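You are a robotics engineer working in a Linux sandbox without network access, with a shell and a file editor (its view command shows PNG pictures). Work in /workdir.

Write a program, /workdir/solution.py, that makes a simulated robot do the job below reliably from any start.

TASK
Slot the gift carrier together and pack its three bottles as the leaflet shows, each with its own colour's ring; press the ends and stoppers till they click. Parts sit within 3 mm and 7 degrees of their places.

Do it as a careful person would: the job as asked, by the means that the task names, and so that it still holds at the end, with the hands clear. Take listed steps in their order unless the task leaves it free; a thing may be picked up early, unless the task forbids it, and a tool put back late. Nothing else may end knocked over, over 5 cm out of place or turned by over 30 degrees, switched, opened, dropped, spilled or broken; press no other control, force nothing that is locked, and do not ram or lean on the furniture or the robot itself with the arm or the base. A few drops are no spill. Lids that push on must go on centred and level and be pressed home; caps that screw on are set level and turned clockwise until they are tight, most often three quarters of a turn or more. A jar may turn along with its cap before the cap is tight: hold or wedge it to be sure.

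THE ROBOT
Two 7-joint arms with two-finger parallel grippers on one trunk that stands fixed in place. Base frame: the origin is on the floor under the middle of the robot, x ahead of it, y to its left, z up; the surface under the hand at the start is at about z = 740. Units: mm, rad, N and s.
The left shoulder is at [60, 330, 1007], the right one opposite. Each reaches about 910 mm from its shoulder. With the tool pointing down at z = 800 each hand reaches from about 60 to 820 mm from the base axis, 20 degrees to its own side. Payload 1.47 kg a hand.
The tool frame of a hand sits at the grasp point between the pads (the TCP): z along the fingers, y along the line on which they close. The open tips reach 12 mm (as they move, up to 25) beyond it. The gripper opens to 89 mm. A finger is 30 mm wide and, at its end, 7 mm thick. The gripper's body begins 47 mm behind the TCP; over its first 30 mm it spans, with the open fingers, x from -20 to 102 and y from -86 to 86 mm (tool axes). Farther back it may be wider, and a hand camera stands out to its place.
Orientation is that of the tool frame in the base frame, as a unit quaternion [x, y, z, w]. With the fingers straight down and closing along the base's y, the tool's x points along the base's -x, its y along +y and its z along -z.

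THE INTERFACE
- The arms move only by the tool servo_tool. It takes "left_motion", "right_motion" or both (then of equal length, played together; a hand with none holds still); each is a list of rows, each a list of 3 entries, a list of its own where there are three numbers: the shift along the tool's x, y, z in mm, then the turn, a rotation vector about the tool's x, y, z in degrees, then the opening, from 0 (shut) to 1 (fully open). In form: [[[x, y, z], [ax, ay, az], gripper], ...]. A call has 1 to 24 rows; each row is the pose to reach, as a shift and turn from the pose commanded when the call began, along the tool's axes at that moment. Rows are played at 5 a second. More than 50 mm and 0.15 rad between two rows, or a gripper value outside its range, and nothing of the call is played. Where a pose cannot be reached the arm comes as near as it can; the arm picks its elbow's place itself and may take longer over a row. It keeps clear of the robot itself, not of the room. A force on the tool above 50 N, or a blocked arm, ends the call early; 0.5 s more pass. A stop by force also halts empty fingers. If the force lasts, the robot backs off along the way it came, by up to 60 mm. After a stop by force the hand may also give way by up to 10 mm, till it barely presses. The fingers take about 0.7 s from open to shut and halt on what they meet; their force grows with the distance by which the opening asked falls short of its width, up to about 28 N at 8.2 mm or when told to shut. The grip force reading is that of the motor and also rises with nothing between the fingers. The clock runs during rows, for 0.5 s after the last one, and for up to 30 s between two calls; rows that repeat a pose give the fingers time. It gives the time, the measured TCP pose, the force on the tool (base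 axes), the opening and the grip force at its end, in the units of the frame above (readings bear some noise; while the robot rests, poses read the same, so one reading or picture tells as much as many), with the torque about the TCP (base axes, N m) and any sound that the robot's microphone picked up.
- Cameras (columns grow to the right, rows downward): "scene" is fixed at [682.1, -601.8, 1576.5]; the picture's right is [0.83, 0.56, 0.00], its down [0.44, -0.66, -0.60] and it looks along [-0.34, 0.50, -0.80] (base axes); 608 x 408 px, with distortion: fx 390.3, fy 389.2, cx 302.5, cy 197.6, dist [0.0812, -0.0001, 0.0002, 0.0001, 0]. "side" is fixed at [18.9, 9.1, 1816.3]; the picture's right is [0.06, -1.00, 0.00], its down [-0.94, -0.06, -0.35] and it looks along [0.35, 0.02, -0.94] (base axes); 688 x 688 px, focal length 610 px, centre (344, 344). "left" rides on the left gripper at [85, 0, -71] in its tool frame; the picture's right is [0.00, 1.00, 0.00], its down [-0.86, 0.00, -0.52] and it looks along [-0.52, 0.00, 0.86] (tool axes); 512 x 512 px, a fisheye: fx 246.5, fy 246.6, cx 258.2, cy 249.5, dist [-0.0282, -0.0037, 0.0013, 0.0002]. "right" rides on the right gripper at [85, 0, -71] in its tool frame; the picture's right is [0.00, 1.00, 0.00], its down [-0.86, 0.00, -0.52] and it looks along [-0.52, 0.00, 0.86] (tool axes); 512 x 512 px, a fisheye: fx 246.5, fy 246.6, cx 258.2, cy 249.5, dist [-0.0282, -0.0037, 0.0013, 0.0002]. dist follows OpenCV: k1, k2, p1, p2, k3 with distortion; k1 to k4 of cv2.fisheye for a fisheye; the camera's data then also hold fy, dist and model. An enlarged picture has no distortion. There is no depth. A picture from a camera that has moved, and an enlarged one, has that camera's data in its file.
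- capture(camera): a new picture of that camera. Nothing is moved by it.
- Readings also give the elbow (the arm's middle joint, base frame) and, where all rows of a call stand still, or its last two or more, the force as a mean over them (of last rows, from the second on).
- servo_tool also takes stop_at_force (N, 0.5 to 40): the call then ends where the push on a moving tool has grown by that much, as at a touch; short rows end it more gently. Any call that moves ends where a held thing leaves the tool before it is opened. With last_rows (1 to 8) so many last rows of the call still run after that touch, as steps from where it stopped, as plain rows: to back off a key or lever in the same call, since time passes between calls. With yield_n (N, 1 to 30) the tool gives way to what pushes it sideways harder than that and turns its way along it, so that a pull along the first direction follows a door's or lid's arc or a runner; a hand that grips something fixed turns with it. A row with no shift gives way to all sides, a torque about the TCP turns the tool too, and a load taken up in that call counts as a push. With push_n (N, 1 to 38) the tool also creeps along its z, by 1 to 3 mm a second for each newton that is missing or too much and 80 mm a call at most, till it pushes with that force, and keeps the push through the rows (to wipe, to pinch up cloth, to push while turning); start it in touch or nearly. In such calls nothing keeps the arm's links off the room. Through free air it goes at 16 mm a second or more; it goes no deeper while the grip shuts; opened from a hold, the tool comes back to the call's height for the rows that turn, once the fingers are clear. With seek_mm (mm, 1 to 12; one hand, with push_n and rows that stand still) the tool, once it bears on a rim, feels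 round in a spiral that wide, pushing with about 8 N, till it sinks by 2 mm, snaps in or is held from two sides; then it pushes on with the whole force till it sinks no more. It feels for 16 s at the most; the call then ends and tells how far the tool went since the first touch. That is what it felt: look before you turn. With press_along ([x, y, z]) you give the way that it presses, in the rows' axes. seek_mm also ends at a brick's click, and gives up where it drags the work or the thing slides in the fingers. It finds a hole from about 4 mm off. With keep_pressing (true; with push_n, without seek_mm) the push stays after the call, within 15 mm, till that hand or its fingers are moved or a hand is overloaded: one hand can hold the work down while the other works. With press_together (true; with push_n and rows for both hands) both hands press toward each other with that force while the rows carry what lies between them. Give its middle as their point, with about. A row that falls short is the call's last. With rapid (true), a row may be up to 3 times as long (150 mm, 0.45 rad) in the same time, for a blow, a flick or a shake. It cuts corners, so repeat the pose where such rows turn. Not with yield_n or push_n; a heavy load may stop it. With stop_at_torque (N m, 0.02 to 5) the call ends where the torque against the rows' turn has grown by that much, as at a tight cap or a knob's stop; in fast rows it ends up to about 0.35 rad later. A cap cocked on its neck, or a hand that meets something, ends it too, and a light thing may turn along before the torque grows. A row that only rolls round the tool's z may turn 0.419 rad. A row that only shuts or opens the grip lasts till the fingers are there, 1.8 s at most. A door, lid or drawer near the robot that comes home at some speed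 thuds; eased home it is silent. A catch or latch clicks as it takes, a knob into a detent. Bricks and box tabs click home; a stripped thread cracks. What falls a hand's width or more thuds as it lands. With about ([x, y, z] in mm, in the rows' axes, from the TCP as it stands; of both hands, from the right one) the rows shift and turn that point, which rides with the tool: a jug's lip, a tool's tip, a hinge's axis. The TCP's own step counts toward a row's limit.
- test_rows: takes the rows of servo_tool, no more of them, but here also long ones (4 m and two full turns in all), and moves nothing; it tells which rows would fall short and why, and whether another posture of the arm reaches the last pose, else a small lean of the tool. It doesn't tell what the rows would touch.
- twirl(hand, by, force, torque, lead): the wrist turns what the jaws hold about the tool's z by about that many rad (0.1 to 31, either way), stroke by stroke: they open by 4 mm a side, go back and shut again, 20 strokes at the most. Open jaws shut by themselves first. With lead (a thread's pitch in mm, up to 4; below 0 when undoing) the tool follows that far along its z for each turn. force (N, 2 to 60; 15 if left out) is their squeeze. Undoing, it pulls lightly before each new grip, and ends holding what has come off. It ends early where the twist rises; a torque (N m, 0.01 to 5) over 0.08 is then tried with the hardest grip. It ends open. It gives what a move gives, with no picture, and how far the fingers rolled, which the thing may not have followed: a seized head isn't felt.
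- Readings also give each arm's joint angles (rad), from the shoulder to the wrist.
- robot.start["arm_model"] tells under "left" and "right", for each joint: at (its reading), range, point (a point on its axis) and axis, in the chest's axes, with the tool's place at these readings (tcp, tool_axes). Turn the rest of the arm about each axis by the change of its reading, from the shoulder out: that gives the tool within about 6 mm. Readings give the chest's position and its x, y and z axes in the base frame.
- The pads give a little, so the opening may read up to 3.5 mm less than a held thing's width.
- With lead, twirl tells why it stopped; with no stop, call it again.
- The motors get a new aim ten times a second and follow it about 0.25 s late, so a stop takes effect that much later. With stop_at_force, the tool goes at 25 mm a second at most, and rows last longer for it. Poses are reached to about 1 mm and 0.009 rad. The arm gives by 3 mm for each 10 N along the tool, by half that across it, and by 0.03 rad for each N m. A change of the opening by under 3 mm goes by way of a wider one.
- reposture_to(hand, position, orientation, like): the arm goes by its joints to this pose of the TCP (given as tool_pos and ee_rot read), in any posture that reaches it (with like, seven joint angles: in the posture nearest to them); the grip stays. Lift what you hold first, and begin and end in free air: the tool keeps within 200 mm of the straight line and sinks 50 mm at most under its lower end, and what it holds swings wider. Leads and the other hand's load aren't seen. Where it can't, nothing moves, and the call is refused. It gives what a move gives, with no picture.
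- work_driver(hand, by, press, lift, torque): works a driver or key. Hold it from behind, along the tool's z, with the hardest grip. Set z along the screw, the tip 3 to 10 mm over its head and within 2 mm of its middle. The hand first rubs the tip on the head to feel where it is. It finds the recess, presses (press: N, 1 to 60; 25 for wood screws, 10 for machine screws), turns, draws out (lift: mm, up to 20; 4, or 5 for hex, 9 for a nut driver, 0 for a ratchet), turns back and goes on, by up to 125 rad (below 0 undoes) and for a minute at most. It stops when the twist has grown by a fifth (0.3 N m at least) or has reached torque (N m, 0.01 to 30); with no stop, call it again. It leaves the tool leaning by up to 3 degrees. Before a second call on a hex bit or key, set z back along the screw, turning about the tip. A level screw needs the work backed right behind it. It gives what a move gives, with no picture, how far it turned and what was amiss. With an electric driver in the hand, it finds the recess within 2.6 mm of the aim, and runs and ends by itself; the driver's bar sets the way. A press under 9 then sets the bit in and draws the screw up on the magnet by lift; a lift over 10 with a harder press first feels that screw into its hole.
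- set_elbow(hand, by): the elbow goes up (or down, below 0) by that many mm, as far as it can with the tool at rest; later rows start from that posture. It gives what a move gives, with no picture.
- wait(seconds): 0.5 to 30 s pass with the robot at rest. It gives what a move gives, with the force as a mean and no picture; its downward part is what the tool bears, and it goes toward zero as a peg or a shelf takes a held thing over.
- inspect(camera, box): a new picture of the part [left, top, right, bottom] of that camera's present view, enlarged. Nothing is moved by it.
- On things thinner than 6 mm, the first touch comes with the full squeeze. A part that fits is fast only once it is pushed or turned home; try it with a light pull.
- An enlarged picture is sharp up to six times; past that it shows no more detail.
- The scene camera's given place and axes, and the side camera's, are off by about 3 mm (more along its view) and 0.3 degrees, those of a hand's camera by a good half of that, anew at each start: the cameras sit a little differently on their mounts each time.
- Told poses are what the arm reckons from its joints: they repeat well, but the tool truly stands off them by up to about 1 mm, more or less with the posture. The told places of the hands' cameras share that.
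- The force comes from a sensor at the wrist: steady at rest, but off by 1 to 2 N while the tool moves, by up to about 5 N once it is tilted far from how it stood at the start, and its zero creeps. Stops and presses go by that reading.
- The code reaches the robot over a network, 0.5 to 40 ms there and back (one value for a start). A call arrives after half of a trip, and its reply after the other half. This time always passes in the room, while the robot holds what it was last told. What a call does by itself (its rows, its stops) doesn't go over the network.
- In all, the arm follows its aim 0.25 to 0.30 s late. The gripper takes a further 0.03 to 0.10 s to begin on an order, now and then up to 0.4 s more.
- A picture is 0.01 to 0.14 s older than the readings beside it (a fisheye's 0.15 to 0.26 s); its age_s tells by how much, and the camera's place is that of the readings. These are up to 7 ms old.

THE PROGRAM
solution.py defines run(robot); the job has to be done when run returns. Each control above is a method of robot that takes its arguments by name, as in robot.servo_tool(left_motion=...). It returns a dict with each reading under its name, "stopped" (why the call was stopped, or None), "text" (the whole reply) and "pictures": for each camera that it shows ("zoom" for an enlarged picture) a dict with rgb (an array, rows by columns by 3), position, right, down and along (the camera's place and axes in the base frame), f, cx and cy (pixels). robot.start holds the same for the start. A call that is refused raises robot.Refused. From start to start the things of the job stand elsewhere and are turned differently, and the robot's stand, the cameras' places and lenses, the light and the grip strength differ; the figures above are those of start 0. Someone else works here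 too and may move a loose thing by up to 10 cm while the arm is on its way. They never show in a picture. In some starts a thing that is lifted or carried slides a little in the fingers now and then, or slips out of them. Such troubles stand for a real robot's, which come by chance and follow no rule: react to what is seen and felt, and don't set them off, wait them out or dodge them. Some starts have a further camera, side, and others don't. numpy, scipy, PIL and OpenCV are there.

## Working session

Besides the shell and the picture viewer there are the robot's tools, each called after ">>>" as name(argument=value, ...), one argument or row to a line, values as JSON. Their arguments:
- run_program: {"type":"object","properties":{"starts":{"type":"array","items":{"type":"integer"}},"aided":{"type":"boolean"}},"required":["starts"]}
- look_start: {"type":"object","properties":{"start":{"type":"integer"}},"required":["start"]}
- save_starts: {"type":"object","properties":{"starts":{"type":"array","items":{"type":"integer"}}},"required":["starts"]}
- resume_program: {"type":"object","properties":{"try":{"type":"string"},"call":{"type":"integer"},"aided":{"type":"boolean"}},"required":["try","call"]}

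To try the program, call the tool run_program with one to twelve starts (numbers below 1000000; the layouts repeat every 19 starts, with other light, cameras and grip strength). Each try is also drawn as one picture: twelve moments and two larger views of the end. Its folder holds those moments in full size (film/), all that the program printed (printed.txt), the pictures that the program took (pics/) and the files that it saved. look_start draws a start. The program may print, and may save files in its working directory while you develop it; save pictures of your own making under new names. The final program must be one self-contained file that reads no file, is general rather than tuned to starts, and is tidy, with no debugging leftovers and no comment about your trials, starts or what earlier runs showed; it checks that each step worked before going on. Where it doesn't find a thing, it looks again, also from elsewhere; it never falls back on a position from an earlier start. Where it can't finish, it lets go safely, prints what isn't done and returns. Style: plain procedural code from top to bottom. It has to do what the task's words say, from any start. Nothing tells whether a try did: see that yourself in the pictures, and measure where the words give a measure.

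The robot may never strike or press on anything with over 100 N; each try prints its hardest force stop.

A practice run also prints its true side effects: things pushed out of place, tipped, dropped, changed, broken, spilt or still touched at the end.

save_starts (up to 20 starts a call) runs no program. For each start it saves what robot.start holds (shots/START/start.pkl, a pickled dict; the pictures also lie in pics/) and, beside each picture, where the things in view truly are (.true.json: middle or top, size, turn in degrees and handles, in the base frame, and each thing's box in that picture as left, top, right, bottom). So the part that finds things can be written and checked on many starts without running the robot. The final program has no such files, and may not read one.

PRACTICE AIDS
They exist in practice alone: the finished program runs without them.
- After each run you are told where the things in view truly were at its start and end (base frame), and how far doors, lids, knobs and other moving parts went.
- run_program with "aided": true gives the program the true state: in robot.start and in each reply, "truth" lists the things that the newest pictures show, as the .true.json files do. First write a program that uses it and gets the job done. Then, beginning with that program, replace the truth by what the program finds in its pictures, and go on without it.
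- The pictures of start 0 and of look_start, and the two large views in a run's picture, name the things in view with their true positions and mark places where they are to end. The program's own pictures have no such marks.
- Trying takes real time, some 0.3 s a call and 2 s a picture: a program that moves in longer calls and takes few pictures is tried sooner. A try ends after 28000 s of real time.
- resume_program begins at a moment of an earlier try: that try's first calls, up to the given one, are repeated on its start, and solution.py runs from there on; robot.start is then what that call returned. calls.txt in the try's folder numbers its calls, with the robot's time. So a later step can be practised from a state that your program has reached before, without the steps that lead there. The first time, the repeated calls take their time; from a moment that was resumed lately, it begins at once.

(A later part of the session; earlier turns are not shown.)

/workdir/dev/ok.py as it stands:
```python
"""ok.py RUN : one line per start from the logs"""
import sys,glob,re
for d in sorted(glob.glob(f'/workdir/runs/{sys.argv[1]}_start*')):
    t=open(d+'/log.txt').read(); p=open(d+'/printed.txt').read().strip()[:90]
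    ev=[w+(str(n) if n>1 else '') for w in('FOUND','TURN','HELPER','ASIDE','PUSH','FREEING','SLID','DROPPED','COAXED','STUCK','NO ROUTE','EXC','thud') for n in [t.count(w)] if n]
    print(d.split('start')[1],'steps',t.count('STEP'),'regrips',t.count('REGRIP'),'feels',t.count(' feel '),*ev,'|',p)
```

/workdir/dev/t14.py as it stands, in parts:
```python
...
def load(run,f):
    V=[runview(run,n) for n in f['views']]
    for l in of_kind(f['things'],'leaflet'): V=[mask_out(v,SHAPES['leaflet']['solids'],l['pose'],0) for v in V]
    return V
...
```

>>> run_program(
  starts=[1,2,3,7,11,23,25,19],
  aided=true,
)

```text
start 1: the program ran to its end; ended at 737 s after 374 calls; force stops 0; side effects: none; picture: runs/041_start1/film.png
truly, at the start (base frame, mm): carrier floor middle [548.0, 107.0, 748.0], turned -86.0 degrees; carrier side middle [427.0, 395.0, 771.0], turned -90.0 degrees; carrier divider middle [625.0, 399.0, 772.0], turned -90.0 degrees; handle peg middle [381.0, 391.0, 757.0], turned -133.0 degrees; carrier side middle [472.0, 395.0, 771.0], turned -90.0 degrees; carrier divider middle [625.0, 353.0, 772.0], turned -90.0 degrees; handle peg middle [748.0, 341.0, 757.0], turned 79.0 degrees; handle bar middle [504.0, 174.0, 762.0], turned -18.0 degrees; red gift bottle middle [669.0, 0.0, 815.0], turned -24.0 degrees; red neck ring middle [528.0, -182.0, 752.0], turned -149.0 degrees; yellow gift bottle middle [624.0, -233.0, 821.0], turned 68.0 degrees; yellow neck ring middle [507.0, -84.0, 752.0], turned -179.0 degrees; blue gift bottle middle [613.0, -114.0, 821.0], turned -180.0 degrees; blue neck ring middle [597.0, -386.0, 746.0], turned -40.0 degrees; carrier end middle [625.0, 495.0, 853.0], turned -90.0 degrees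; carrier end middle [625.0, 447.0, 853.0], turned -90.0 degrees
truly, at the end (base frame, mm): carrier floor middle [548.0, 107.0, 748.0], turned -86.0 degrees; carrier side middle [517.0, 105.0, 789.0], turned 94.0 degrees; carrier divider middle [546.0, 138.0, 800.0], turned -86.0 degrees; handle peg middle [381.0, 391.0, 757.0], turned -133.0 degrees; carrier side middle [579.0, 109.0, 789.0], turned -86.0 degrees; carrier divider middle [550.0, 76.0, 800.0], turned -86.0 degrees; handle peg middle [748.0, 341.0, 757.0], turned 79.0 degrees; handle bar middle [475.0, -411.0, 746.0], turned -24.0 degrees; red gift bottle middle [669.0, 0.0, 815.0], turned -24.0 degrees; red neck ring middle [528.0, -182.0, 752.0], turned -149.0 degrees; yellow gift bottle middle [624.0, -233.0, 821.0], turned 68.0 degrees; yellow neck ring middle [507.0, -84.0, 752.0], turned -179.0 degrees; blue gift bottle middle [613.0, -114.0, 821.0], turned -180.0 degrees; blue neck ring middle [597.0, -386.0, 746.0], turned -40.0 degrees; carrier end middle [554.0, 13.0, 852.0], turned -87.0 degrees; carrier end middle [542.0, 201.0, 852.0], turned -86.0 degrees

start 2: the program ran to its end; ended at 779 s after 389 calls; force stops 0; side effects: none; picture: runs/041_start2/film.png
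truly, at the start (base frame, mm): carrier floor middle [530.0, 31.0, 748.0], turned -89.0 degrees; carrier side middle [427.0, 295.0, 771.0], turned -90.0 degrees; carrier divider middle [625.0, 299.0, 772.0], turned -90.0 degrees; handle peg middle [363.0, 325.0, 757.0], turned 59.0 degrees; carrier side middle [472.0, 295.0, 771.0], turned -90.0 degrees; carrier divider middle [625.0, 253.0, 772.0], turned -90.0 degrees; handle peg middle [374.0, 236.0, 757.0], turned -75.0 degrees; handle bar middle [431.0, 19.0, 746.0], turned 78.0 degrees; red gift bottle middle [757.0, -314.0, 815.0], turned -55.0 degrees; red neck ring middle [493.0, -376.0, 752.0], turned 29.0 degrees; yellow gift bottle middle [625.0, -286.0, 821.0], turned -32.0 degrees; yellow neck ring middle [646.0, -376.0, 752.0], turned -131.0 degrees; blue gift bottle middle [639.0, 49.0, 815.0], turned 71.0 degrees; blue neck ring middle [619.0, -200.0, 752.0], turned -80.0 degrees; carrier end middle [625.0, 395.0, 853.0], turned -90.0 degrees; carrier end middle [625.0, 347.0, 853.0], turned -90.0 degrees
truly, at the end (base frame, mm): carrier floor middle [530.0, 31.0, 748.0], turned -88.0 degrees; carrier side middle [561.0, 32.0, 789.0], turned 92.0 degrees; carrier divider middle [531.0, 0.0, 800.0], turned 92.0 degrees; handle peg middle [363.0, 325.0, 757.0], turned 59.0 degrees; carrier side middle [500.0, 30.0, 789.0], turned -88.0 degrees; carrier divider middle [530.0, 62.0, 800.0], turned 92.0 degrees; handle peg middle [374.0, 236.0, 757.0], turned -75.0 degrees; handle bar middle [430.0, 19.0, 746.0], turned 78.0 degrees; red gift bottle middle [757.0, -314.0, 815.0], turned -55.0 degrees; red neck ring middle [493.0, -376.0, 752.0], turned 29.0 degrees; yellow gift bottle middle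 [625.0, -286.0, 821.0], turned -32.0 degrees; yellow neck ring middle [646.0, -376.0, 752.0], turned -131.0 degrees; blue gift bottle middle [639.0, 49.0, 815.0], turned 71.0 degrees; blue neck ring middle [619.0, -200.0, 752.0], turned -80.0 degrees; carrier end middle [533.0, -63.0, 852.0], turned -88.0 degrees; carrier end middle [527.0, 126.0, 852.0], turned -88.0 degrees

start 3: the program ran to its end; ended at 729 s after 311 calls; force stops 0; side effects: none; picture: runs/041_start3/film.png
truly, at the start (base frame, mm): carrier floor middle [590.0, 76.0, 748.0], turned -92.0 degrees; carrier side middle [480.0, 369.0, 771.0], turned -92.0 degrees; carrier divider middle [678.0, 368.0, 772.0], turned -92.0 degrees; handle peg middle [484.0, 164.0, 757.0], turned -7.0 degrees; carrier side middle [525.0, 368.0, 771.0], turned -92.0 degrees; carrier divider middle [677.0, 322.0, 772.0], turned -92.0 degrees; handle peg middle [869.0, 332.0, 757.0], turned -171.0 degrees; handle bar middle [575.0, 164.0, 762.0], turned -100.0 degrees; red gift bottle middle [808.0, -212.0, 815.0], turned 94.0 degrees; red neck ring middle [500.0, -278.0, 752.0], turned -53.0 degrees; yellow gift bottle middle [706.0, 4.0, 815.0], turned -21.0 degrees; yellow neck ring middle [725.0, 168.0, 746.0], turned 27.0 degrees; blue gift bottle middle [696.0, 82.0, 815.0], turned -89.0 degrees; blue neck ring middle [595.0, -209.0, 752.0], turned -84.0 degrees; carrier end middle [681.0, 464.0, 853.0], turned -92.0 degrees; carrier end middle [679.0, 416.0, 853.0], turned -92.0 degrees
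truly, at the end (base frame, mm): carrier floor middle [601.0, 71.0, 748.0], turned -98.0 degrees; carrier side middle [571.0, 75.0, 789.0], turned 82.0 degrees; carrier divider middle [678.0, 368.0, 772.0], turned -92.0 degrees; handle peg middle [484.0, 164.0, 757.0], turned -7.0 degrees; carrier side middle [695.0, 208.0, 743.0], turned 178.0 degrees; carrier divider middle [677.0, 322.0, 772.0], turned -92.0 degrees; handle peg middle [869.0, 332.0, 757.0], turned -171.0 degrees; handle bar middle [545.0, -412.0, 746.0], turned -174.0 degrees; red gift bottle middle [808.0, -212.0, 815.0], turned 94.0 degrees; red neck ring middle [500.0, -278.0, 752.0], turned -53.0 degrees; yellow gift bottle middle [706.0, 4.0, 815.0], turned -21.0 degrees; yellow neck ring middle [731.0, 138.0, 746.0], turned 27.0 degrees; blue gift bottle middle [696.0, 82.0, 815.0], turned -89.0 degrees; blue neck ring middle [595.0, -209.0, 752.0], turned -84.0 degrees; carrier end middle [589.0, -22.0, 852.0], turned -98.0 degrees; carrier end middle [614.0, 165.0, 852.0], turned -97.0 degrees
Not done: side, divider, divider

start 7: the program ran to its end; ended at 725 s after 344 calls; force stops 0; side effects: none; picture: runs/041_start7/film.png
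truly, at the start (base frame, mm): carrier floor middle [627.0, 15.0, 748.0], turned -90.0 degrees; carrier side middle [472.0, 317.0, 771.0], turned -97.0 degrees; carrier divider middle [669.0, 296.0, 772.0], turned -97.0 degrees; handle peg middle [601.0, -127.0, 757.0], turned -133.0 degrees; carrier side middle [517.0, 311.0, 771.0], turned -97.0 degrees; carrier divider middle [663.0, 250.0, 772.0], turned -97.0 degrees; handle peg middle [718.0, 5.0, 757.0], turned -23.0 degrees; handle bar middle [608.0, 77.0, 762.0], turned -3.0 degrees; red gift bottle middle [518.0, -14.0, 815.0], turned 116.0 degrees; red neck ring middle [566.0, -462.0, 746.0], turned -105.0 degrees; yellow gift bottle middle [680.0, -365.0, 821.0], turned -90.0 degrees; yellow neck ring middle [728.0, -444.0, 746.0], turned 179.0 degrees; blue gift bottle middle [664.0, -245.0, 821.0], turned 42.0 degrees; blue neck ring middle [467.0, -108.0, 746.0], turned 121.0 degrees; carrier end middle [681.0, 391.0, 853.0], turned -97.0 degrees; carrier end middle [675.0, 343.0, 853.0], turned -97.0 degrees
truly, at the end (base frame, mm): carrier floor middle [570.0, 16.0, 748.0], turned -91.0 degrees; carrier side middle [539.0, 16.0, 789.0], turned 89.0 degrees; carrier divider middle [570.0, 47.0, 800.0], turned -91.0 degrees; handle peg middle [601.0, -127.0, 757.0], turned -133.0 degrees; carrier side middle [601.0, 15.0, 789.0], turned 89.0 degrees; carrier divider middle [664.0, 139.0, 743.0], turned -18.0 degrees; handle peg middle [718.0, 5.0, 757.0], turned -23.0 degrees; handle bar middle [457.0, 20.0, 746.0], turned 72.0 degrees; red gift bottle middle [577.0, -258.0, 821.0], turned 95.0 degrees; red neck ring middle [566.0, -462.0, 746.0], turned -105.0 degrees; yellow gift bottle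 middle [680.0, -365.0, 821.0], turned -90.0 degrees; yellow neck ring middle [728.0, -444.0, 746.0], turned 179.0 degrees; blue gift bottle middle [664.0, -245.0, 821.0], turned 42.0 degrees; blue neck ring middle [467.0, -108.0, 746.0], turned 121.0 degrees; carrier end middle [569.0, -79.0, 852.0], turned -91.0 degrees; carrier end middle [571.0, 110.0, 852.0], turned -90.0 degrees
Not done: divider

start 11: the program ran to its end; ended at 787 s after 363 calls; force stops 0; side effects: none; picture: runs/041_start11/film.png
truly, at the start (base frame, mm): carrier floor middle [444.0, 64.0, 748.0], turned -90.0 degrees; carrier side middle [322.0, 348.0, 771.0], turned -92.0 degrees; carrier divider middle [520.0, 345.0, 772.0], turned -92.0 degrees; handle peg middle [707.0, 307.0, 757.0], turned 105.0 degrees; carrier side middle [367.0, 347.0, 771.0], turned -92.0 degrees; carrier divider middle [518.0, 299.0, 772.0], turned -92.0 degrees; handle peg middle [307.0, 60.0, 757.0], turned 31.0 degrees; handle bar middle [422.0, 344.0, 762.0], turned -92.0 degrees; red gift bottle middle [451.0, -152.0, 821.0], turned 58.0 degrees; red neck ring middle [433.0, -449.0, 746.0], turned 68.0 degrees; yellow gift bottle middle [530.0, -315.0, 821.0], turned -90.0 degrees; yellow neck ring middle [572.0, 109.0, 746.0], turned -116.0 degrees; blue gift bottle middle [319.0, -32.0, 815.0], turned -166.0 degrees; blue neck ring middle [341.0, -434.0, 746.0], turned 93.0 degrees; carrier end middle [523.0, 441.0, 853.0], turned -92.0 degrees; carrier end middle [522.0, 393.0, 853.0], turned -92.0 degrees
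truly, at the end (base frame, mm): carrier floor middle [444.0, 64.0, 748.0], turned -90.0 degrees; carrier side middle [413.0, 64.0, 789.0], turned 90.0 degrees; carrier divider middle [443.0, 43.0, 759.0], turned -94.0 degrees; handle peg middle [707.0, 307.0, 757.0], turned 105.0 degrees; carrier side middle [475.0, 64.0, 789.0], turned -90.0 degrees; carrier divider middle [444.0, 95.0, 800.0], turned -90.0 degrees; handle peg middle [307.0, 60.0, 757.0], turned 31.0 degrees; handle bar middle [420.0, 344.0, 762.0], turned -92.0 degrees; red gift bottle middle [451.0, -152.0, 821.0], turned 58.0 degrees; red neck ring middle [433.0, -449.0, 746.0], turned 68.0 degrees; yellow gift bottle middle [530.0, -315.0, 821.0], turned -90.0 degrees; yellow neck ring middle [572.0, 109.0, 746.0], turned -116.0 degrees; blue gift bottle middle [319.0, -32.0, 815.0], turned -166.0 degrees; blue neck ring middle [341.0, -434.0, 746.0], turned 93.0 degrees; carrier end middle [444.0, -30.0, 852.0], turned -90.0 degrees; carrier end middle [444.0, 159.0, 852.0], turned -90.0 degrees
Not done: divider

start 23: the program ran to its end; ended at 440 s after 205 calls; force stops 0; side effects: none; picture: runs/041_start23/film.png
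truly, at the start (base frame, mm): carrier floor middle [438.0, 67.0, 748.0], turned -91.0 degrees; carrier side middle [327.0, 345.0, 771.0], turned -90.0 degrees; carrier divider middle [525.0, 349.0, 772.0], turned -90.0 degrees; handle peg middle [273.0, 451.0, 757.0], turned 22.0 degrees; carrier side middle [372.0, 345.0, 771.0], turned -90.0 degrees; carrier divider middle [525.0, 303.0, 772.0], turned -90.0 degrees; handle peg middle [338.0, 152.0, 757.0], turned -95.0 degrees; handle bar middle [372.0, 191.0, 746.0], turned -179.0 degrees; red gift bottle middle [323.0, 80.0, 815.0], turned -57.0 degrees; red neck ring middle [303.0, -2.0, 746.0], turned 8.0 degrees; yellow gift bottle middle [513.0, -221.0, 821.0], turned 164.0 degrees; yellow neck ring middle [340.0, -434.0, 746.0], turned -27.0 degrees; blue gift bottle middle [412.0, -210.0, 821.0], turned 180.0 degrees; blue neck ring middle [581.0, -45.0, 746.0], turned 105.0 degrees; carrier end middle [525.0, 445.0, 853.0], turned -90.0 degrees; carrier end middle [525.0, 397.0, 853.0], turned -90.0 degrees
truly, at the end (base frame, mm): carrier floor middle [438.0, 66.0, 748.0], turned -91.0 degrees; carrier side middle [407.0, 67.0, 789.0], turned 89.0 degrees; carrier divider middle [523.0, 350.0, 772.0], turned -92.0 degrees; handle peg middle [273.0, 451.0, 757.0], turned 22.0 degrees; carrier side middle [736.0, -209.0, 743.0], turned 101.0 degrees; carrier divider middle [521.0, 304.0, 772.0], turned -91.0 degrees; handle peg middle [338.0, 152.0, 757.0], turned -95.0 degrees; handle bar middle [609.0, 115.0, 746.0], turned -105.0 degrees; red gift bottle middle [323.0, 80.0, 815.0], turned -57.0 degrees; red neck ring middle [303.0, -2.0, 746.0], turned 8.0 degrees; yellow gift bottle middle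 [513.0, -221.0, 821.0], turned 164.0 degrees; yellow neck ring middle [340.0, -434.0, 746.0], turned -27.0 degrees; blue gift bottle middle [412.0, -210.0, 821.0], turned 180.0 degrees; blue neck ring middle [581.0, -45.0, 746.0], turned 105.0 degrees; carrier end middle [436.0, -28.0, 852.0], turned -91.0 degrees; carrier end middle [439.0, 161.0, 852.0], turned -91.0 degrees
Cannot go on: not enough values to unpack (expected 3, got 0)
Not done: side, divider, divider

start 25: the program ran to its end; ended at 643 s after 285 calls; force stops 0; side effects: none; picture: runs/041_start25/film.png
truly, at the start (base frame, mm): carrier floor middle [595.0, -95.0, 748.0], turned -90.0 degrees; carrier side middle [477.0, 195.0, 771.0], turned -90.0 degrees; carrier divider middle [675.0, 199.0, 772.0], turned -90.0 degrees; handle peg middle [717.0, -129.0, 757.0], turned -73.0 degrees; carrier side middle [522.0, 195.0, 771.0], turned -90.0 degrees; carrier divider middle [675.0, 153.0, 772.0], turned -90.0 degrees; handle peg middle [440.0, -83.0, 757.0], turned 124.0 degrees; handle bar middle [516.0, -52.0, 746.0], turned 73.0 degrees; red gift bottle middle [571.0, -328.0, 821.0], turned -98.0 degrees; red neck ring middle [559.0, -564.0, 746.0], turned 75.0 degrees; yellow gift bottle middle [680.0, -465.0, 821.0], turned -90.0 degrees; yellow neck ring middle [706.0, -213.0, 746.0], turned 150.0 degrees; blue gift bottle middle [680.0, -305.0, 821.0], turned -90.0 degrees; blue neck ring middle [463.0, -203.0, 746.0], turned 62.0 degrees; carrier end middle [675.0, 295.0, 853.0], turned -90.0 degrees; carrier end middle [675.0, 247.0, 853.0], turned -90.0 degrees
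truly, at the end (base frame, mm): carrier floor middle [596.0, -99.0, 748.0], turned -90.0 degrees; carrier side middle [565.0, -99.0, 789.0], turned -90.0 degrees; carrier divider middle [593.0, 39.0, 750.0], turned 163.0 degrees; handle peg middle [717.0, -129.0, 757.0], turned -73.0 degrees; carrier side middle [627.0, -99.0, 789.0], turned 90.0 degrees; carrier divider middle [597.0, -68.0, 800.0], turned -90.0 degrees; handle peg middle [440.0, -83.0, 757.0], turned 124.0 degrees; handle bar middle [516.0, -52.0, 746.0], turned 73.0 degrees; red gift bottle middle [571.0, -328.0, 821.0], turned -98.0 degrees; red neck ring middle [559.0, -564.0, 746.0], turned 75.0 degrees; yellow gift bottle middle [680.0, -465.0, 821.0], turned -90.0 degrees; yellow neck ring middle [706.0, -213.0, 746.0], turned 150.0 degrees; blue gift bottle middle [680.0, -305.0, 821.0], turned -90.0 degrees; blue neck ring middle [463.0, -203.0, 746.0], turned 62.0 degrees; carrier end middle [596.0, -194.0, 852.0], turned -90.0 degrees; carrier end middle [596.0, -5.0, 852.0], turned -90.0 degrees
Not done: divider

start 19: the program ran to its end; ended at 817 s after 416 calls; force stops 0; side effects: none; picture: runs/041_start19/film.png
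truly, at the start (base frame, mm): carrier floor middle [338.0, 82.0, 748.0], turned -81.0 degrees; carrier side middle [279.0, 368.0, 771.0], turned -92.0 degrees; carrier divider middle [477.0, 365.0, 772.0], turned -92.0 degrees; handle peg middle [528.0, 80.0, 757.0], turned 109.0 degrees; carrier side middle [324.0, 366.0, 771.0], turned -92.0 degrees; carrier divider middle [476.0, 320.0, 772.0], turned -92.0 degrees; handle peg middle [230.0, 145.0, 757.0], turned 160.0 degrees; handle bar middle [365.0, 64.0, 762.0], turned 56.0 degrees; red gift bottle middle [383.0, -297.0, 821.0], turned -130.0 degrees; red neck ring middle [381.0, -430.0, 746.0], turned -171.0 degrees; yellow gift bottle middle [480.0, -315.0, 821.0], turned -90.0 degrees; yellow neck ring middle [385.0, -155.0, 752.0], turned -90.0 degrees; blue gift bottle middle [480.0, -155.0, 821.0], turned -90.0 degrees; blue neck ring middle [601.0, -311.0, 746.0], turned 39.0 degrees; carrier end middle [480.0, 461.0, 853.0], turned -92.0 degrees; carrier end middle [479.0, 413.0, 853.0], turned -92.0 degrees
truly, at the end (base frame, mm): carrier floor middle [338.0, 83.0, 748.0], turned -81.0 degrees; carrier side middle [308.0, 78.0, 789.0], turned -81.0 degrees; carrier divider middle [477.0, 365.0, 759.0], turned 83.0 degrees; handle peg middle [528.0, 80.0, 757.0], turned 109.0 degrees; carrier side middle [369.0, 88.0, 789.0], turned 99.0 degrees; carrier divider middle [334.0, 114.0, 800.0], turned -81.0 degrees; handle peg middle [230.0, 145.0, 757.0], turned 160.0 degrees; handle bar middle [589.0, -91.0, 746.0], turned 96.0 degrees; red gift bottle middle [383.0, -297.0, 821.0], turned -130.0 degrees; red neck ring middle [381.0, -430.0, 746.0], turned -171.0 degrees; yellow gift bottle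 middle [480.0, -315.0, 821.0], turned -90.0 degrees; yellow neck ring middle [385.0, -155.0, 752.0], turned -90.0 degrees; blue gift bottle middle [480.0, -155.0, 821.0], turned -90.0 degrees; blue neck ring middle [601.0, -311.0, 746.0], turned 39.0 degrees; carrier end middle [353.0, -10.0, 852.0], turned -81.0 degrees; carrier end middle [324.0, 176.0, 852.0], turned -81.0 degrees
Not done: divider
```

```bash
cd /workdir && python3 dev/ok.py 041; grep -A14 EXC runs/041_start23/log.txt; for s in 3 7 25 19; do echo "== $s"; grep -E "^(STEP|DROPPED|FOUND|ASIDE|PUSH|FREEING|SNAG|TURN|NO ROUTE)|  CARRIER" runs/041_start$s/log.txt | cut -c1-220 | tail -n 22; done
```

```text
1 steps 9 regrips 0 feels 9 FOUND3 HELPER2 ASIDE4 SLID2 DROPPED3 | 
11 steps 8 regrips 0 feels 6 FOUND7 HELPER2 ASIDE2 FREEING5 SLID2 DROPPED3 | Not done: divider
19 steps 7 regrips 0 feels 7 FOUND10 HELPER ASIDE10 SLID2 DROPPED2 | Not done: divider
2 steps 10 regrips 0 feels 10 FOUND2 HELPER2 ASIDE2 SLID2 DROPPED3 COAXED6 | 
23 steps 4 regrips 0 feels 4 FOUND2 ASIDE3 SLID2 DROPPED NO ROUTE2 EXC thud | Cannot go on: not enough values to unpack (expected 3, got 0)
Not done: side, divider, div
25 steps 7 regrips 0 feels 5 FOUND4 HELPER ASIDE3 FREEING17 SLID2 DROPPED2 | Not done: divider
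3 steps 4 regrips 0 feels 4 FOUND10 ASIDE PUSH8 FREEING19 SLID2 DROPPED | Not done: side, divider, divider
7 steps 8 regrips 0 feels 8 FOUND3 HELPER ASIDE3 PUSH FREEING7 SLID2 DROPPED3 COAXED2 | Not done: divider
EXC Traceback (most recent call last):
  File "solution.py", line 2386, in run
    build(cell)
    ~~~~~^^^^^^
  File "solution.py", line 2352, in build
    free_hand(cell, hand)
    ~~~~~~~~~^^^^^^^^^^^^
  File "solution.py", line 2145, in free_hand
    find_again(cell, thing, [thing["rested"], *guesses])
    ~~~~~~~~~~^^^^^^^^^^^^^^^^^^^^^^^^^^^^^^^^^^^^^^^^^^
  File "solution.py", line 1657, in find_again
    find_carrier(cell)
    ~~~~~~~~~~~~^^^^^^
  File "solution.py", line 1687, in find_carrier
    trials.append((measure(group, views, rest + group, (4, 4, 0.5, 0.1, 0.1, 2)), group))
== 3
  CARRIER [0.78 0.78 0.5  0.37 0.2  0.2  0.12] (599.9,73.5,740.3,83.1)
FOUND side ['(669.9,234.3,743.4,-1.8,L72.4)err [ 0.2  0.5 -0. ] tilt 70'] truth [([480.0, 369.0, 771.0], -92.0, 0), ([669.0, 210.0, 751.0], 178.0, 70)]
FREEING side (669.9,234.3,743.4,-1.8,L72.4) True
PUSH side (669.9,234.3,743.4,-1.8,L72.4) [19.99 -0.63 -0.  ] left [536.32 217.38 777.86] [-0.02 -0.62 -0.79]
  CARRIER [0.74 0.74 0.48 0.48 0.25 0.16 0.14] (599.8,73.3,740.0,83.2)
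FOUND side ['(683.4,234.5,743.4,-1.8,L73.3)err [-0.3  0.6 -0.4] tilt 70'] truth [([480.0, 369.0, 771.0], -92.0, 0), ([683.0, 210.0, 751.0], 178.0, 70)]
FREEING side (683.4,234.5,743.4,-1.8,L73.3) True
PUSH side (683.4,234.5,743.4,-1.8,L73.3) [19.99 -0.64 -0.  ] left [551.47 216.67 777.24] [-0.45 -0.42 -0.79]
  CARRIER [0.78 0.78 0.5  0.44 0.24 0.19 0.13] (601.9,71.3,739.9,82.3)
FOUND side ['(696.4,233.3,743.0,-1.9,L90.0)err [0.6 0.3 0. ] tilt 90'] truth [([480.0, 369.0, 771.0], -92.0, 0), ([695.0, 208.0, 743.0], 178.0, 90)]
FREEING side (696.4,233.3,743.0,-1.9,L90.0) False
FREEING side (696.4,233.3,743.0,-1.9,L90.0) False
FREEING side (696.4,233.3,743.0,-1.9,L90.0) False
STEP light side [ 0. 31.] left tilt 0 at [-23.   0.  24.] turn 0 open 22.0 drop 0.0 cost 5.6 938
FREEING side (696.4,233.3,743.0,-1.9,L90.0) False
FREEING side (696.4,233.3,743.0,-1.9,L90.0) False
FREEING side (696.4,233.3,743.0,-1.9,L90.0) False
FREEING side (696.4,233.3,743.0,-1.9,L90.0) False
FREEING side (696.4,233.3,743.0,-1.9,L90.0) False
FREEING side (696.4,233.3,743.0,-1.9,L90.0) False
FREEING side (696.4,233.3,743.0,-1.9,L90.0) False
FREEING side (696.4,233.3,743.0,-1.9,L90.0) False
== 7
STEP light side [ 0. 31.] left tilt 0 at [-23.   0.  24.] turn 0 open 22.0 drop 0.0 cost 5.6 585
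ASIDE side (569.5,219.7,763.6,14.2,L92.6) [ 540.32 -569.52  743.  ] right tilt 0 at [-88.  -0.  25.] turn 0 open 58.0 drop 0.0 cost 16.8
STEP light side [  0. -31.] left tilt 0 at [-23.   0.  24.] turn 0 open 22.0 drop 0.0 cost 10.6 HELPER right tilt 0 at [60. -2. 25.] turn 0 open 66.0 drop None cost 3.1 shown [ 470.    0. 1023.] 719
STEP dark divider [31.25  0.  ] left tilt 0 at [ 0.  0. 24.] turn 0 open 22.0 drop 0.0 cost 5.4 809
DROPPED divider 2 [663. 254. 878.]
  CARRIER [0.75 0.77 0.16 0.17 0.15 0.13 0.13] (570.7,14.2,740.1,89.4)
FOUND divider ['(666.5,257.8,746.0,173.1)err [0.5 2.8 0. ] tilt 4'] truth [([669.0, 299.0, 772.0], -97.0, 0), ([666.0, 255.0, 772.0], -97.0, 4)]
  CARRIER [0.73 0.73 0.54 0.15 0.18 0.16 0.15] (570.2,14.1,740.0,89.5)
STEP dark divider [31.25  0.  ] left tilt 0 at [ 0.  0. 24.] turn 0 open 22.0 drop 0.0 cost 5.3 870
STEP dark divider [-31.25   0.  ] left tilt 0 at [ 0.  0. 24.] turn 180 open 22.0 drop 0.0 cost 5.0 916
DROPPED divider 8 [640. 154. 979.]
  CARRIER [0.81 0.81 0.49 0.38 0.3  0.11 0.16] (570.7,16.3,739.7,89.6)
FOUND divider ['(666.7,166.5,746.8,-3.9,L93.5)err [0.9 1.6 2.2] tilt 90'] truth [([570.0, 47.0, 800.0], -91.0, 0), ([664.0, 139.0, 743.0], -18.0, 90)]
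  CARRIER [0.78 0.78 0.49 0.51 0.35 0.28 0.18] (570.8,16.5,739.7,89.6)
SNAG divider (666.7,166.5,746.8,-3.9,L93.5)
FREEING divider (666.7,166.5,746.8,-3.9,L93.5) False
FREEING divider (666.7,166.5,746.8,-3.9,L93.5) False
FREEING divider (666.7,166.5,746.8,-3.9,L93.5) False
FREEING divider (666.7,166.5,746.8,-3.9,L93.5) False
FREEING divider (666.7,166.5,746.8,-3.9,L93.5) False
FREEING divider (666.7,166.5,746.8,-3.9,L93.5) False
FREEING divider (666.7,166.5,746.8,-3.9,L93.5) False
== 25
ASIDE divider (543.2,25.2,780.7,100.6,L97.2) [483.84 358.32 743.  ] left tilt 0 at [ 0. -2. 26.] turn 0 open 68.0 drop 0.0 cost 5.0
ASIDE divider (543.2,25.2,780.7,100.6,L97.2) [483.84 358.32 743.  ] left tilt 0 at [ 0. -2. 26.] turn 0 open 68.0 drop 0.0 cost 5.0
  CARRIER [0.8  0.8  0.8  0.6  0.44 0.12 0.12] (595.4,-99.4,740.0,89.9)
FOUND divider ['(591.7,65.5,746.1,-0.2,L89.2)err [-1.4  0.5 -5.6] tilt 84'] truth [([593.0, 39.0, 752.0], -141.0, 84), ([675.0, 153.0, 772.0], -90.0, 0)]
FREEING divider (591.7,65.5,746.1,-0.2,L89.2) False
FREEING divider (591.7,65.5,746.1,-0.2,L89.2) False
FREEING divider (591.7,65.5,746.1,-0.2,L89.2) False
FREEING divider (591.7,65.5,746.1,-0.2,L89.2) False
FREEING divider (591.7,65.5,746.1,-0.2,L89.2) False
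FREEING divider (591.7,65.5,746.1,-0.2,L89.2) False
FREEING divider (591.7,65.5,746.1,-0.2,L89.2) False
FREEING divider (591.7,65.5,746.1,-0.2,L89.2) False
FREEING divider (591.7,65.5,746.1,-0.2,L89.2) False
STEP dark divider [31.25  0.  ] left tilt 0 at [ 0.  0. 24.] turn 0 open 22.0 drop 0.0 cost 6.5 857
FREEING divider (591.7,65.5,746.1,-0.2,L89.2) False
FREEING divider (591.7,65.5,746.1,-0.2,L89.2) False
FREEING divider (591.7,65.5,746.1,-0.2,L89.2) False
FREEING divider (591.7,65.5,746.1,-0.2,L89.2) False
FREEING divider (591.7,65.5,746.1,-0.2,L89.2) False
FREEING divider (591.7,65.5,746.1,-0.2,L89.2) False
FREEING divider (591.7,65.5,746.1,-0.2,L89.2) False
FREEING divider (591.7,65.5,746.1,-0.2,L89.2) False
== 19
  CARRIER [0.79 0.79 0.3  0.1  0.16 0.08 0.09] (337.8,83.3,739.8,99.1)
FOUND divider ['(474.9,339.3,758.9,-179.7,L92.8)err [-2.2  0.3 -1.4] tilt 90'] truth [([477.0, 365.0, 759.0], 83.0, 90), ([334.0, 114.0, 800.0], -81.0, 0)]
SNAG divider (474.9,339.3,758.9,-179.7,L92.8)
ASIDE divider (474.9,339.3,758.9,-179.7,L92.8) [517.05 139.85 743.  ] left tilt 0 at [-16.  -2.  26.] turn 0 open 68.0 drop 8.0 cost 7.9
  CARRIER [0.75 0.75 0.37 0.28 0.09 0.19 0.07] (337.3,82.8,739.8,99.1)
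FOUND divider ['(474.8,338.7,759.1,-179.7,L92.4)err [-2.3 -0.3 -1. ] tilt 90'] truth [([477.0, 365.0, 759.0], 83.0, 90), ([334.0, 114.0, 800.0], -81.0, 0)]
SNAG divider (474.8,338.7,759.1,-179.7,L92.4)
ASIDE divider (474.8,338.7,759.1,-179.7,L92.4) [517.05 139.85 743.  ] left tilt 0 at [ 0. -2. 26.] turn 0 open 68.0 drop 0.0 cost 7.2
  CARRIER [0.63 0.63 0.34 0.26 0.1  0.17 0.07] (337.5,83.4,740.3,99.3)
FOUND divider ['(475.4,338.7,758.7,-179.8,L91.8)err [-1.6 -0.3 -1.1] tilt 90'] truth [([477.0, 365.0, 759.0], 83.0, 90), ([334.0, 114.0, 800.0], -81.0, 0)]
SNAG divider (475.4,338.7,758.7,-179.8,L91.8)
ASIDE divider (475.4,338.7,758.7,-179.8,L91.8) [517.05 139.85 743.  ] left tilt 0 at [-16.  -2.  26.] turn 0 open 68.0 drop 8.0 cost 7.9
  CARRIER [0.79 0.79 0.45 0.37 0.32 0.29 0.11] (337.2,82.7,739.9,99.1)
FOUND divider ['(475.0,338.8,758.6,-179.9,L92.2)err [-2.  -0.3 -1.4] tilt 90'] truth [([477.0, 365.0, 759.0], 83.0, 90), ([334.0, 114.0, 800.0], -81.0, 0)]
SNAG divider (475.0,338.8,758.6,-179.9,L92.2)
ASIDE divider (475.0,338.8,758.6,-179.9,L92.2) [517.05 139.85 743.  ] left tilt 0 at [-16.  -2.  26.] turn 0 open 68.0 drop 8.0 cost 7.9
  CARRIER [0.8  0.8  0.29 0.11 0.16 0.09 0.11] (337.7,83.1,739.6,99.0)
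FOUND divider ['(475.1,338.8,758.8,-179.9,L91.2)err [-1.9 -0.2 -0.7] tilt 90'] truth [([477.0, 365.0, 759.0], 83.0, 90), ([334.0, 114.0, 800.0], -81.0, 0)]
SNAG divider (475.1,338.8,758.8,-179.9,L91.2)
ASIDE divider (475.1,338.8,758.8,-179.9,L91.2) [517.05 139.85 743.  ] left tilt 0 at [-16.  -2.  26.] turn 0 open 68.0 drop 8.0 cost 7.9
  CARRIER [0.78 0.78 0.38 0.29 0.18 0.18 0.1 ] (337.3,82.8,739.7,99.1)
FOUND divider ['(474.5,338.9,757.8,-179.8,L92.4)err [-2.6 -0.2 -2.3] tilt 90'] truth [([477.0, 365.0, 759.0], 83.0, 90), ([334.0, 114.0, 800.0], -81.0, 0)]
```

```bash
cd /workdir && grep -A24 EXC runs/041_start23/log.txt | tail -n 11; grep -n -B12 -A3 "NO ROUTE" runs/041_start23/log.txt | cut -c1-200 | head -70; for s in 3 7 25 19; do python3 - <<EOF
import pickle
F=pickle.load(open('/workdir/runs/041_start$s/finds.pkl','rb')); print($s,len(F)-1,F[-1]['views'])
EOF
done
```

```text
  File "solution.py", line 1687, in find_carrier
    trials.append((measure(group, views, rest + group, (4, 4, 0.5, 0.1, 0.1, 2)), group))
                   ~~~~~~~^^^^^^^^^^^^^^^^^^^^^^^^^^^^^^^^^^^^^^^^^^^^^^^^^^^^^^
  File "solution.py", line 601, in measure
    offsets, strengths, slopes = all_clues(group, views, others, frame, reach)
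    ^^^^^^^^^^^^^^^^^^^^^^^^^^
ValueError: not enough values to unpack (expected 3, got 0)

    . 437 l n24 [ 339.6  430.3 1129.1] lag [-0.4 -0.3  0.9  0.  -0.1 -0.1] F [ 0.9  0.2 -0.4] w 88.8 g 0.1
    . 440 r n14 [ 339.2 -450.2 1128.9] lag [-0.8  0.2  1.1  0.2  0.1  0. ] F [ 0.2  0.2 -0.6] w 88.8 g 0.0
END 668.6466629505157
217-   see v57 side 1 met 0.95 share 0.93 (378.4,282.4,750.6,55.2,L56.8) [-0.  -1.  -0.  -0.6  0.3 -0.2] err [-0.1 -0.1  0.3] tilt 58
218-    . 406 l n7 [322.5 194.5 825.9] lag [ 0.4 -0.2  0.8  0.2  0.2  0. ] F [ 1.1  0.1 -0.3] w 66.0 g 0.1
219-   see v58 side 1 met 0.97 share 0.87 (378.4,282.4,750.1,55.2,L57.3) [-0.  -0.4 -0.3  0.5  0.  -0.1] err [-0.1 -0.2 -0.4] tilt 58
220-    . 408 l n7 force=7 [337.5 196.6 789.4] lag [ 0.6 -0.3  0.3  0.2  0.4  0.1] F [ 0.8 -0.3  0. ] w 66.0 g 0.0
221-    . 410 l n6 force=2.5 [339.6 196.8 784.5] lag [ 0.6 -0.2 -0.4  0.2  0.4  0.1] F [ 0.9 -0.2 -0.2] w 66.0 g 0.0
222-    . 412 l n4 [339.6 196.8 784.5] lag [ 0.6 -0.2 -0.4  0.2  0.4 -0.1] F [0.8 0.1 0.2] w 49.2 g 21.7
223-    . 414 l n7 force=20 [328.2 205.9 807.9] lag [ 0.5  0.4  0.  -0.   0.1  0.1] F [ 1.1  0.2 -0.4] w 49.2 g 22.5
224-LIFTED side err [-1.5  1.8  6.3] tilt 57 22.5
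225-    . 420 l n24 [633.2 -85.2 894.1] lag [ 0.1  0.7 -0.1  0.3  0.2 -0. ] F [ 1.1 -0.2 -0.4] w 48.4 g 21.8
226-    . 422 l n5 [ 678.  -150.6  885.4] lag [ 0.3  0.1 -0.1  0.1 -0.1  0.1] F [ 1.3  0.  -0.7] w 48.4 g 21.4
227-    . 423 l n19 force=8 [ 677.9 -150.7  869.5] lag [ 18.  -17.5 -59.5   0.1  -0.1   0.1] F [ 1.6 -0.7  0. ] w 36.0 g 0.1 ! heard: thud stopped in row 5 (left hand): the held thing left the tool; t
228-    . 425 l n6 force=10 [ 677.7 -150.6  909.1] lag [-0.2  0.3  0.3 -0.  -0.   0. ] F [ 0.8 -0.1 -0.3] w 36.0 g 0.0
229:   NO ROUTE left [ 431.55  157.23 1105.19]
230:   NO ROUTE left [ 340.  430. 1130.]
231-    . 430 r n15 [ 449.   -80.7 1109.3] lag [17.1 57.9  5.5 -0.2 -3.2 -0.1] F [ 0.5 -0.6 -0.2] w 88.8 g 0.0 ! right hand out of reach, approached as far as the arm can: row 12 (row 12: the arm woul
232-    . 431 r n5 [ 449.3  -81.2 1109. ] lag [17.2 58.4  5.9 -0.1 -3.3 -0. ] F [ 0.6 -0.7 -0.2] w 88.8 g 0.1 ! right hand out of reach, approached as far as the arm can: row 2 (row 2: the arm would m
233-EXC Traceback (most recent call last):
3 9 [92, 93]
7 2 [92, 93]
25 3 [73, 74]
19 9 [126, 127]
```

```bash
cd /workdir && cat src/e_move.py | sed -n 1,205p
```

```text
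# ---------------------------------------------------------------- moving
# The cell is a dict of all that is known: the robot, its last reply, the things and each hand's state.

WIDEST = 88.8


def call(cell, control, **arguments):
    reply = getattr(cell["robot"], control)(**arguments)
    cell["reply"].update(reply)
    return reply


def tool_pose(cell, hand):
    pose = shift(*cell["reply"][hand + "_tool_pos"])
    pose[:3, :3] = Rotation.from_quat(cell["reply"][hand + "_ee_rot"]).as_matrix()
    return pose


def grip_width(cell, hand):
    return cell["reply"][hand + "_grip_width"]


def holds_width(cell, hand, width):
    return -3.8 < grip_width(cell, hand) - width < 2.5


def still_held(cell, hand):
    return holds_width(cell, hand, cell["held"][hand]["width"])


def follow_hand(cell, hand):
    held = cell["held"][hand]
    if held:
        held["pose"] = tool_pose(cell, hand) @ inverse(held["grip"])


def play(cell, hand, poses, **limits):
    """Sends the poses as rows; True if the tool got to the last one."""
    opening = float(np.clip(cell["opening"][hand] / WIDEST, 0, 1))
    for first in range(0, len(poses), 24):
        back, batch = inverse(cell["aim"][hand]), poses[first:first + 24]
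        rows = [[six[:3].tolist(), six[3:].tolist(), opening] for six in (untwist(back @ pose) for pose in batch)]
        reply = call(cell, "servo_tool", **{hand + "_motion": rows}, **limits)
        cell["clicked"] |= "snap" in reply["text"] or "click" in reply["text"]
        follow_hand(cell, hand)
        lag = untwist(inverse(batch[-1]) @ tool_pose(cell, hand))
        logcall(cell, hand, rows, limits, lag)  #dev
        if reply["stopped"] or "push_n" in limits or np.linalg.norm(lag[:3]) > 12 or np.linalg.norm(lag[3:]) > 4:
            cell["aim"][hand] = tool_pose(cell, hand)
            return False
        at_rest = first + 24 >= len(poses) and not limits
        cell["aim"][hand] = batch[-1] @ twist(0.25 * at_rest * lag)
    return True


def along_path(start, waypoints, stride):
    """Evenly spaced poses from the start through the waypoints."""
    corners = [start] + list(waypoints)
    steps = [untwist(inverse(first) @ second) for first, second in zip(corners, corners[1:])]
    marks = np.cumsum([0] + [max(np.linalg.norm(step[:3]) / stride, np.linalg.norm(step[3:]) / 7.5, 1e-6)
                             for step in steps])
    poses = []
    for mark in np.linspace(0, marks[-1], int(marks[-1]) + 2)[1:]:
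        index = min(np.searchsorted(marks, mark), len(steps)) - 1
        poses.append(corners[index] @ twist(steps[index] * (mark - marks[index]) / (marks[index + 1] - marks[index])))
    return poses


def move(cell, hand, *waypoints, stride=25.0, rest=1, **limits):
    poses = along_path(cell["aim"][hand], waypoints, stride)
    return play(cell, hand, poses + poses[-1:] * rest, **limits)


def set_fingers(cell, hand, opening):
    cell["opening"][hand] = opening
    play(cell, hand, [cell["aim"][hand]] * 4)


def riding_points(cell, hand):
    held = cell["held"][hand]
    if held:
        return loaded_points(held)
    return hand_points(round(grip_width(cell, hand) / 10) * 10.0, round(cell["opening"][hand] / 10) * 10.0)[::2]


def raise_elbow(cell, hand):
    sag = arm_joints(hand, tool_pose(cell, hand))[1][2] - cell["reply"][hand + "_elbow"][2]
    if sag > 15:
        call(cell, "set_elbow", hand=hand, by=float(sag))
        log('   elbow', hand, round(sag), cell["reply"][hand + "_elbow"])  #dev


def fly(cell, hand, goal, descend=True):
    """Takes the hand up, over everything and down to the goal; True if it got there."""
    maps = room_maps(cell)
    for _ in range(2):
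        roll = OUTWARD[hand] * np.degrees(cell["reply"][hand + "_joint angles"][6])
        poses = route(maps, hand, cell["aim"][hand], goal, riding_points(cell, hand), roll)
        if not poses:
            log('   NO ROUTE', hand, goal[:3, 3])  #dev
            return False
        rise = along_path(cell["aim"][hand], poses[:1], 35.0)
        if poses[0][2, 3] > cell["aim"][hand][2, 3] + 3:
            rise += rise[-1:]
        over = along_path(poses[0], poses[1:], 40.0)
        there = poses[-1][2, 3] < goal[2, 3] + 5
        if play(cell, hand, rise + over + [goal if there else poses[-1]] * 2):
            raise_elbow(cell, hand)
            return there or not descend or move(cell, hand, goal, rest=2)
        if cell["held"][hand] and not still_held(cell, hand):
            break
        raise_elbow(cell, hand)
    return False


def park(cell, hand):
    aside = min(cell["table"][3] - 215, 430) if hand == "left" else -450
    if not cell["parked"][hand]:
        cell["parked"][hand] = fly(cell, hand, tool_over((340, aside, 1130), 0))


def travel(cell, hand, goal, descend=True):
    park(cell, HANDS[hand == "left"])
    cell["parked"][hand] = False
    return fly(cell, hand, goal, descend)


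# ---------------------------------------------------------------- looking

MOUNT = shift(85, 0, -71.2) @ turn(y=-31.17) @ turn(z=90)
WIDE_BOX = [116, 110, 396, 390]


def view_of(cell, hand, picture):
    tool = tool_pose(cell, hand)
    view = {"rgb": picture["rgb"].astype(np.float32), "hand": hand, "tool": tool, "pose": tool @ cell["mount"][hand],
            "focal": np.array([picture["f"], picture.get("fy", picture["f"])]), "table": cell["tint"].get(hand),
            "centre": np.array([picture["cx"], picture["cy"]]), "dist": picture.get("dist", [0, 0]),
            "model": picture.get("model"), "clear": np.ones(picture["rgb"].shape[:2], bool)}
    keepview(view, grip_width(cell, hand))  #dev
    gripper = np.delete(hand_solids(grip_width(cell, hand)), [3, 4, 5], 0)
    return mask_out(view, gripper, tool, 0.3 if hand in cell["trued"] else 2.5)


def look(cell, hand, points=None):
    """An enlarged picture from the hand's camera: of the points, or else of all before it."""
    box_ = WIDE_BOX
    if points is not None:
        lens = dict(cell["lens"][hand], pose=tool_pose(cell, hand) @ cell["mount"][hand])
        pixels = np.clip(project(lens, points), 60, 450)
        middle, half = (pixels.min(0) + pixels.max(0)) / 2, np.clip(np.ptp(pixels, axis=0).max() / 2 + 10, 45, 150)
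        middle = np.clip(middle, 60 + half, 450 - half)
        box_ = [int(value) for value in (*(middle - half), *(middle + half))]
    return view_of(cell, hand, call(cell, "inspect", camera=hand, box=box_)["pictures"]["zoom"])


def around(point, radius):
    return point + radius * np.r_[np.eye(3)[:2], -np.eye(3)[:2]]


def outline_of(thing):
    return carry(thing["pose"], LOADS[thing["kind"]])


def look_down_at(cell, x, y, heading=0.0):
    hand = "left" if y > 0 else "right"
    camera = tool_over((0, 0, 0), heading, 31)
    goal = shift(*(np.array([max(x, 420), y, 1210]) - carry(camera, MOUNT[:3, 3]))) @ camera
    while arm_joints(hand, goal)[2] < 30 and goal[0, 3] > 440:
        goal = shift(-15, 0.02 * (SHOULDER[hand][1] - y)) @ goal
    cell["opening"][hand] = WIDEST
    return [look(cell, hand)] if travel(cell, hand, goal) else []


def true_camera(cell, hand, floor):
    """Finds how the camera really sits on the hand, from pictures of the floor taken all round."""
    offset = (floor["pose"][:3, 3] - SHOULDER[hand]) * [1, 1, 0]
    spot = SHOULDER[hand] + unit(offset) * min(np.linalg.norm(offset), 600)
    maps, views, cell["opening"][hand] = room_maps(cell), [], WIDEST
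    for roll in (115, 0, -115):
        high = tool_over((*spot[:2], 1060), bearing_from(hand, spot) + roll)
        low = at_height(high, max(830, height_needed(maps, hand, high, hand_points(WIDEST))))
        if travel(cell, hand, high):
            views.append(look(cell, hand, outline_of(floor)))
            if low[2, 3] < 1010 and move(cell, hand, low, stride=40.0, rest=2):
                views.append(look(cell, hand, outline_of(floor)))
    if len(views) > 2:
        others = [thing for thing in cell["things"] if thing is not floor]
        seen = dict(floor, base=TABLE)
        measure([seen], views, others, (4, 4, 0.5, 0.1, 0.1, 1.5))
        cell["mount"][hand] = true_mount(cell["mount"][hand], views, [seen], others)
        cell["trued"].append(hand)
        log('  mount', hand, untwist(inverse(MOUNT) @ cell["mount"][hand]), at(seen), [round(v["tool"][2, 3]) for v in views])  #dev
    return views


def search_table(cell, views, only=None, lost=False):
    """Finds what is missing in the views, and looks from further places while anything still is."""
    near, _, right, left = cell["table"]
    for depth, heading, columns, leeway in ((None, 0, 0, 0), (280, 0, 4, 0), (130, 35, 5, 0), (420, -35, 5, 0.3)):
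        for y in np.linspace(left - 270, right + 190, columns):
            views += look_down_at(cell, near + depth, y, heading)
        views[:] = [dict(view, pose=view["tool"] @ cell["mount"][view["hand"]]) for view in views]
```

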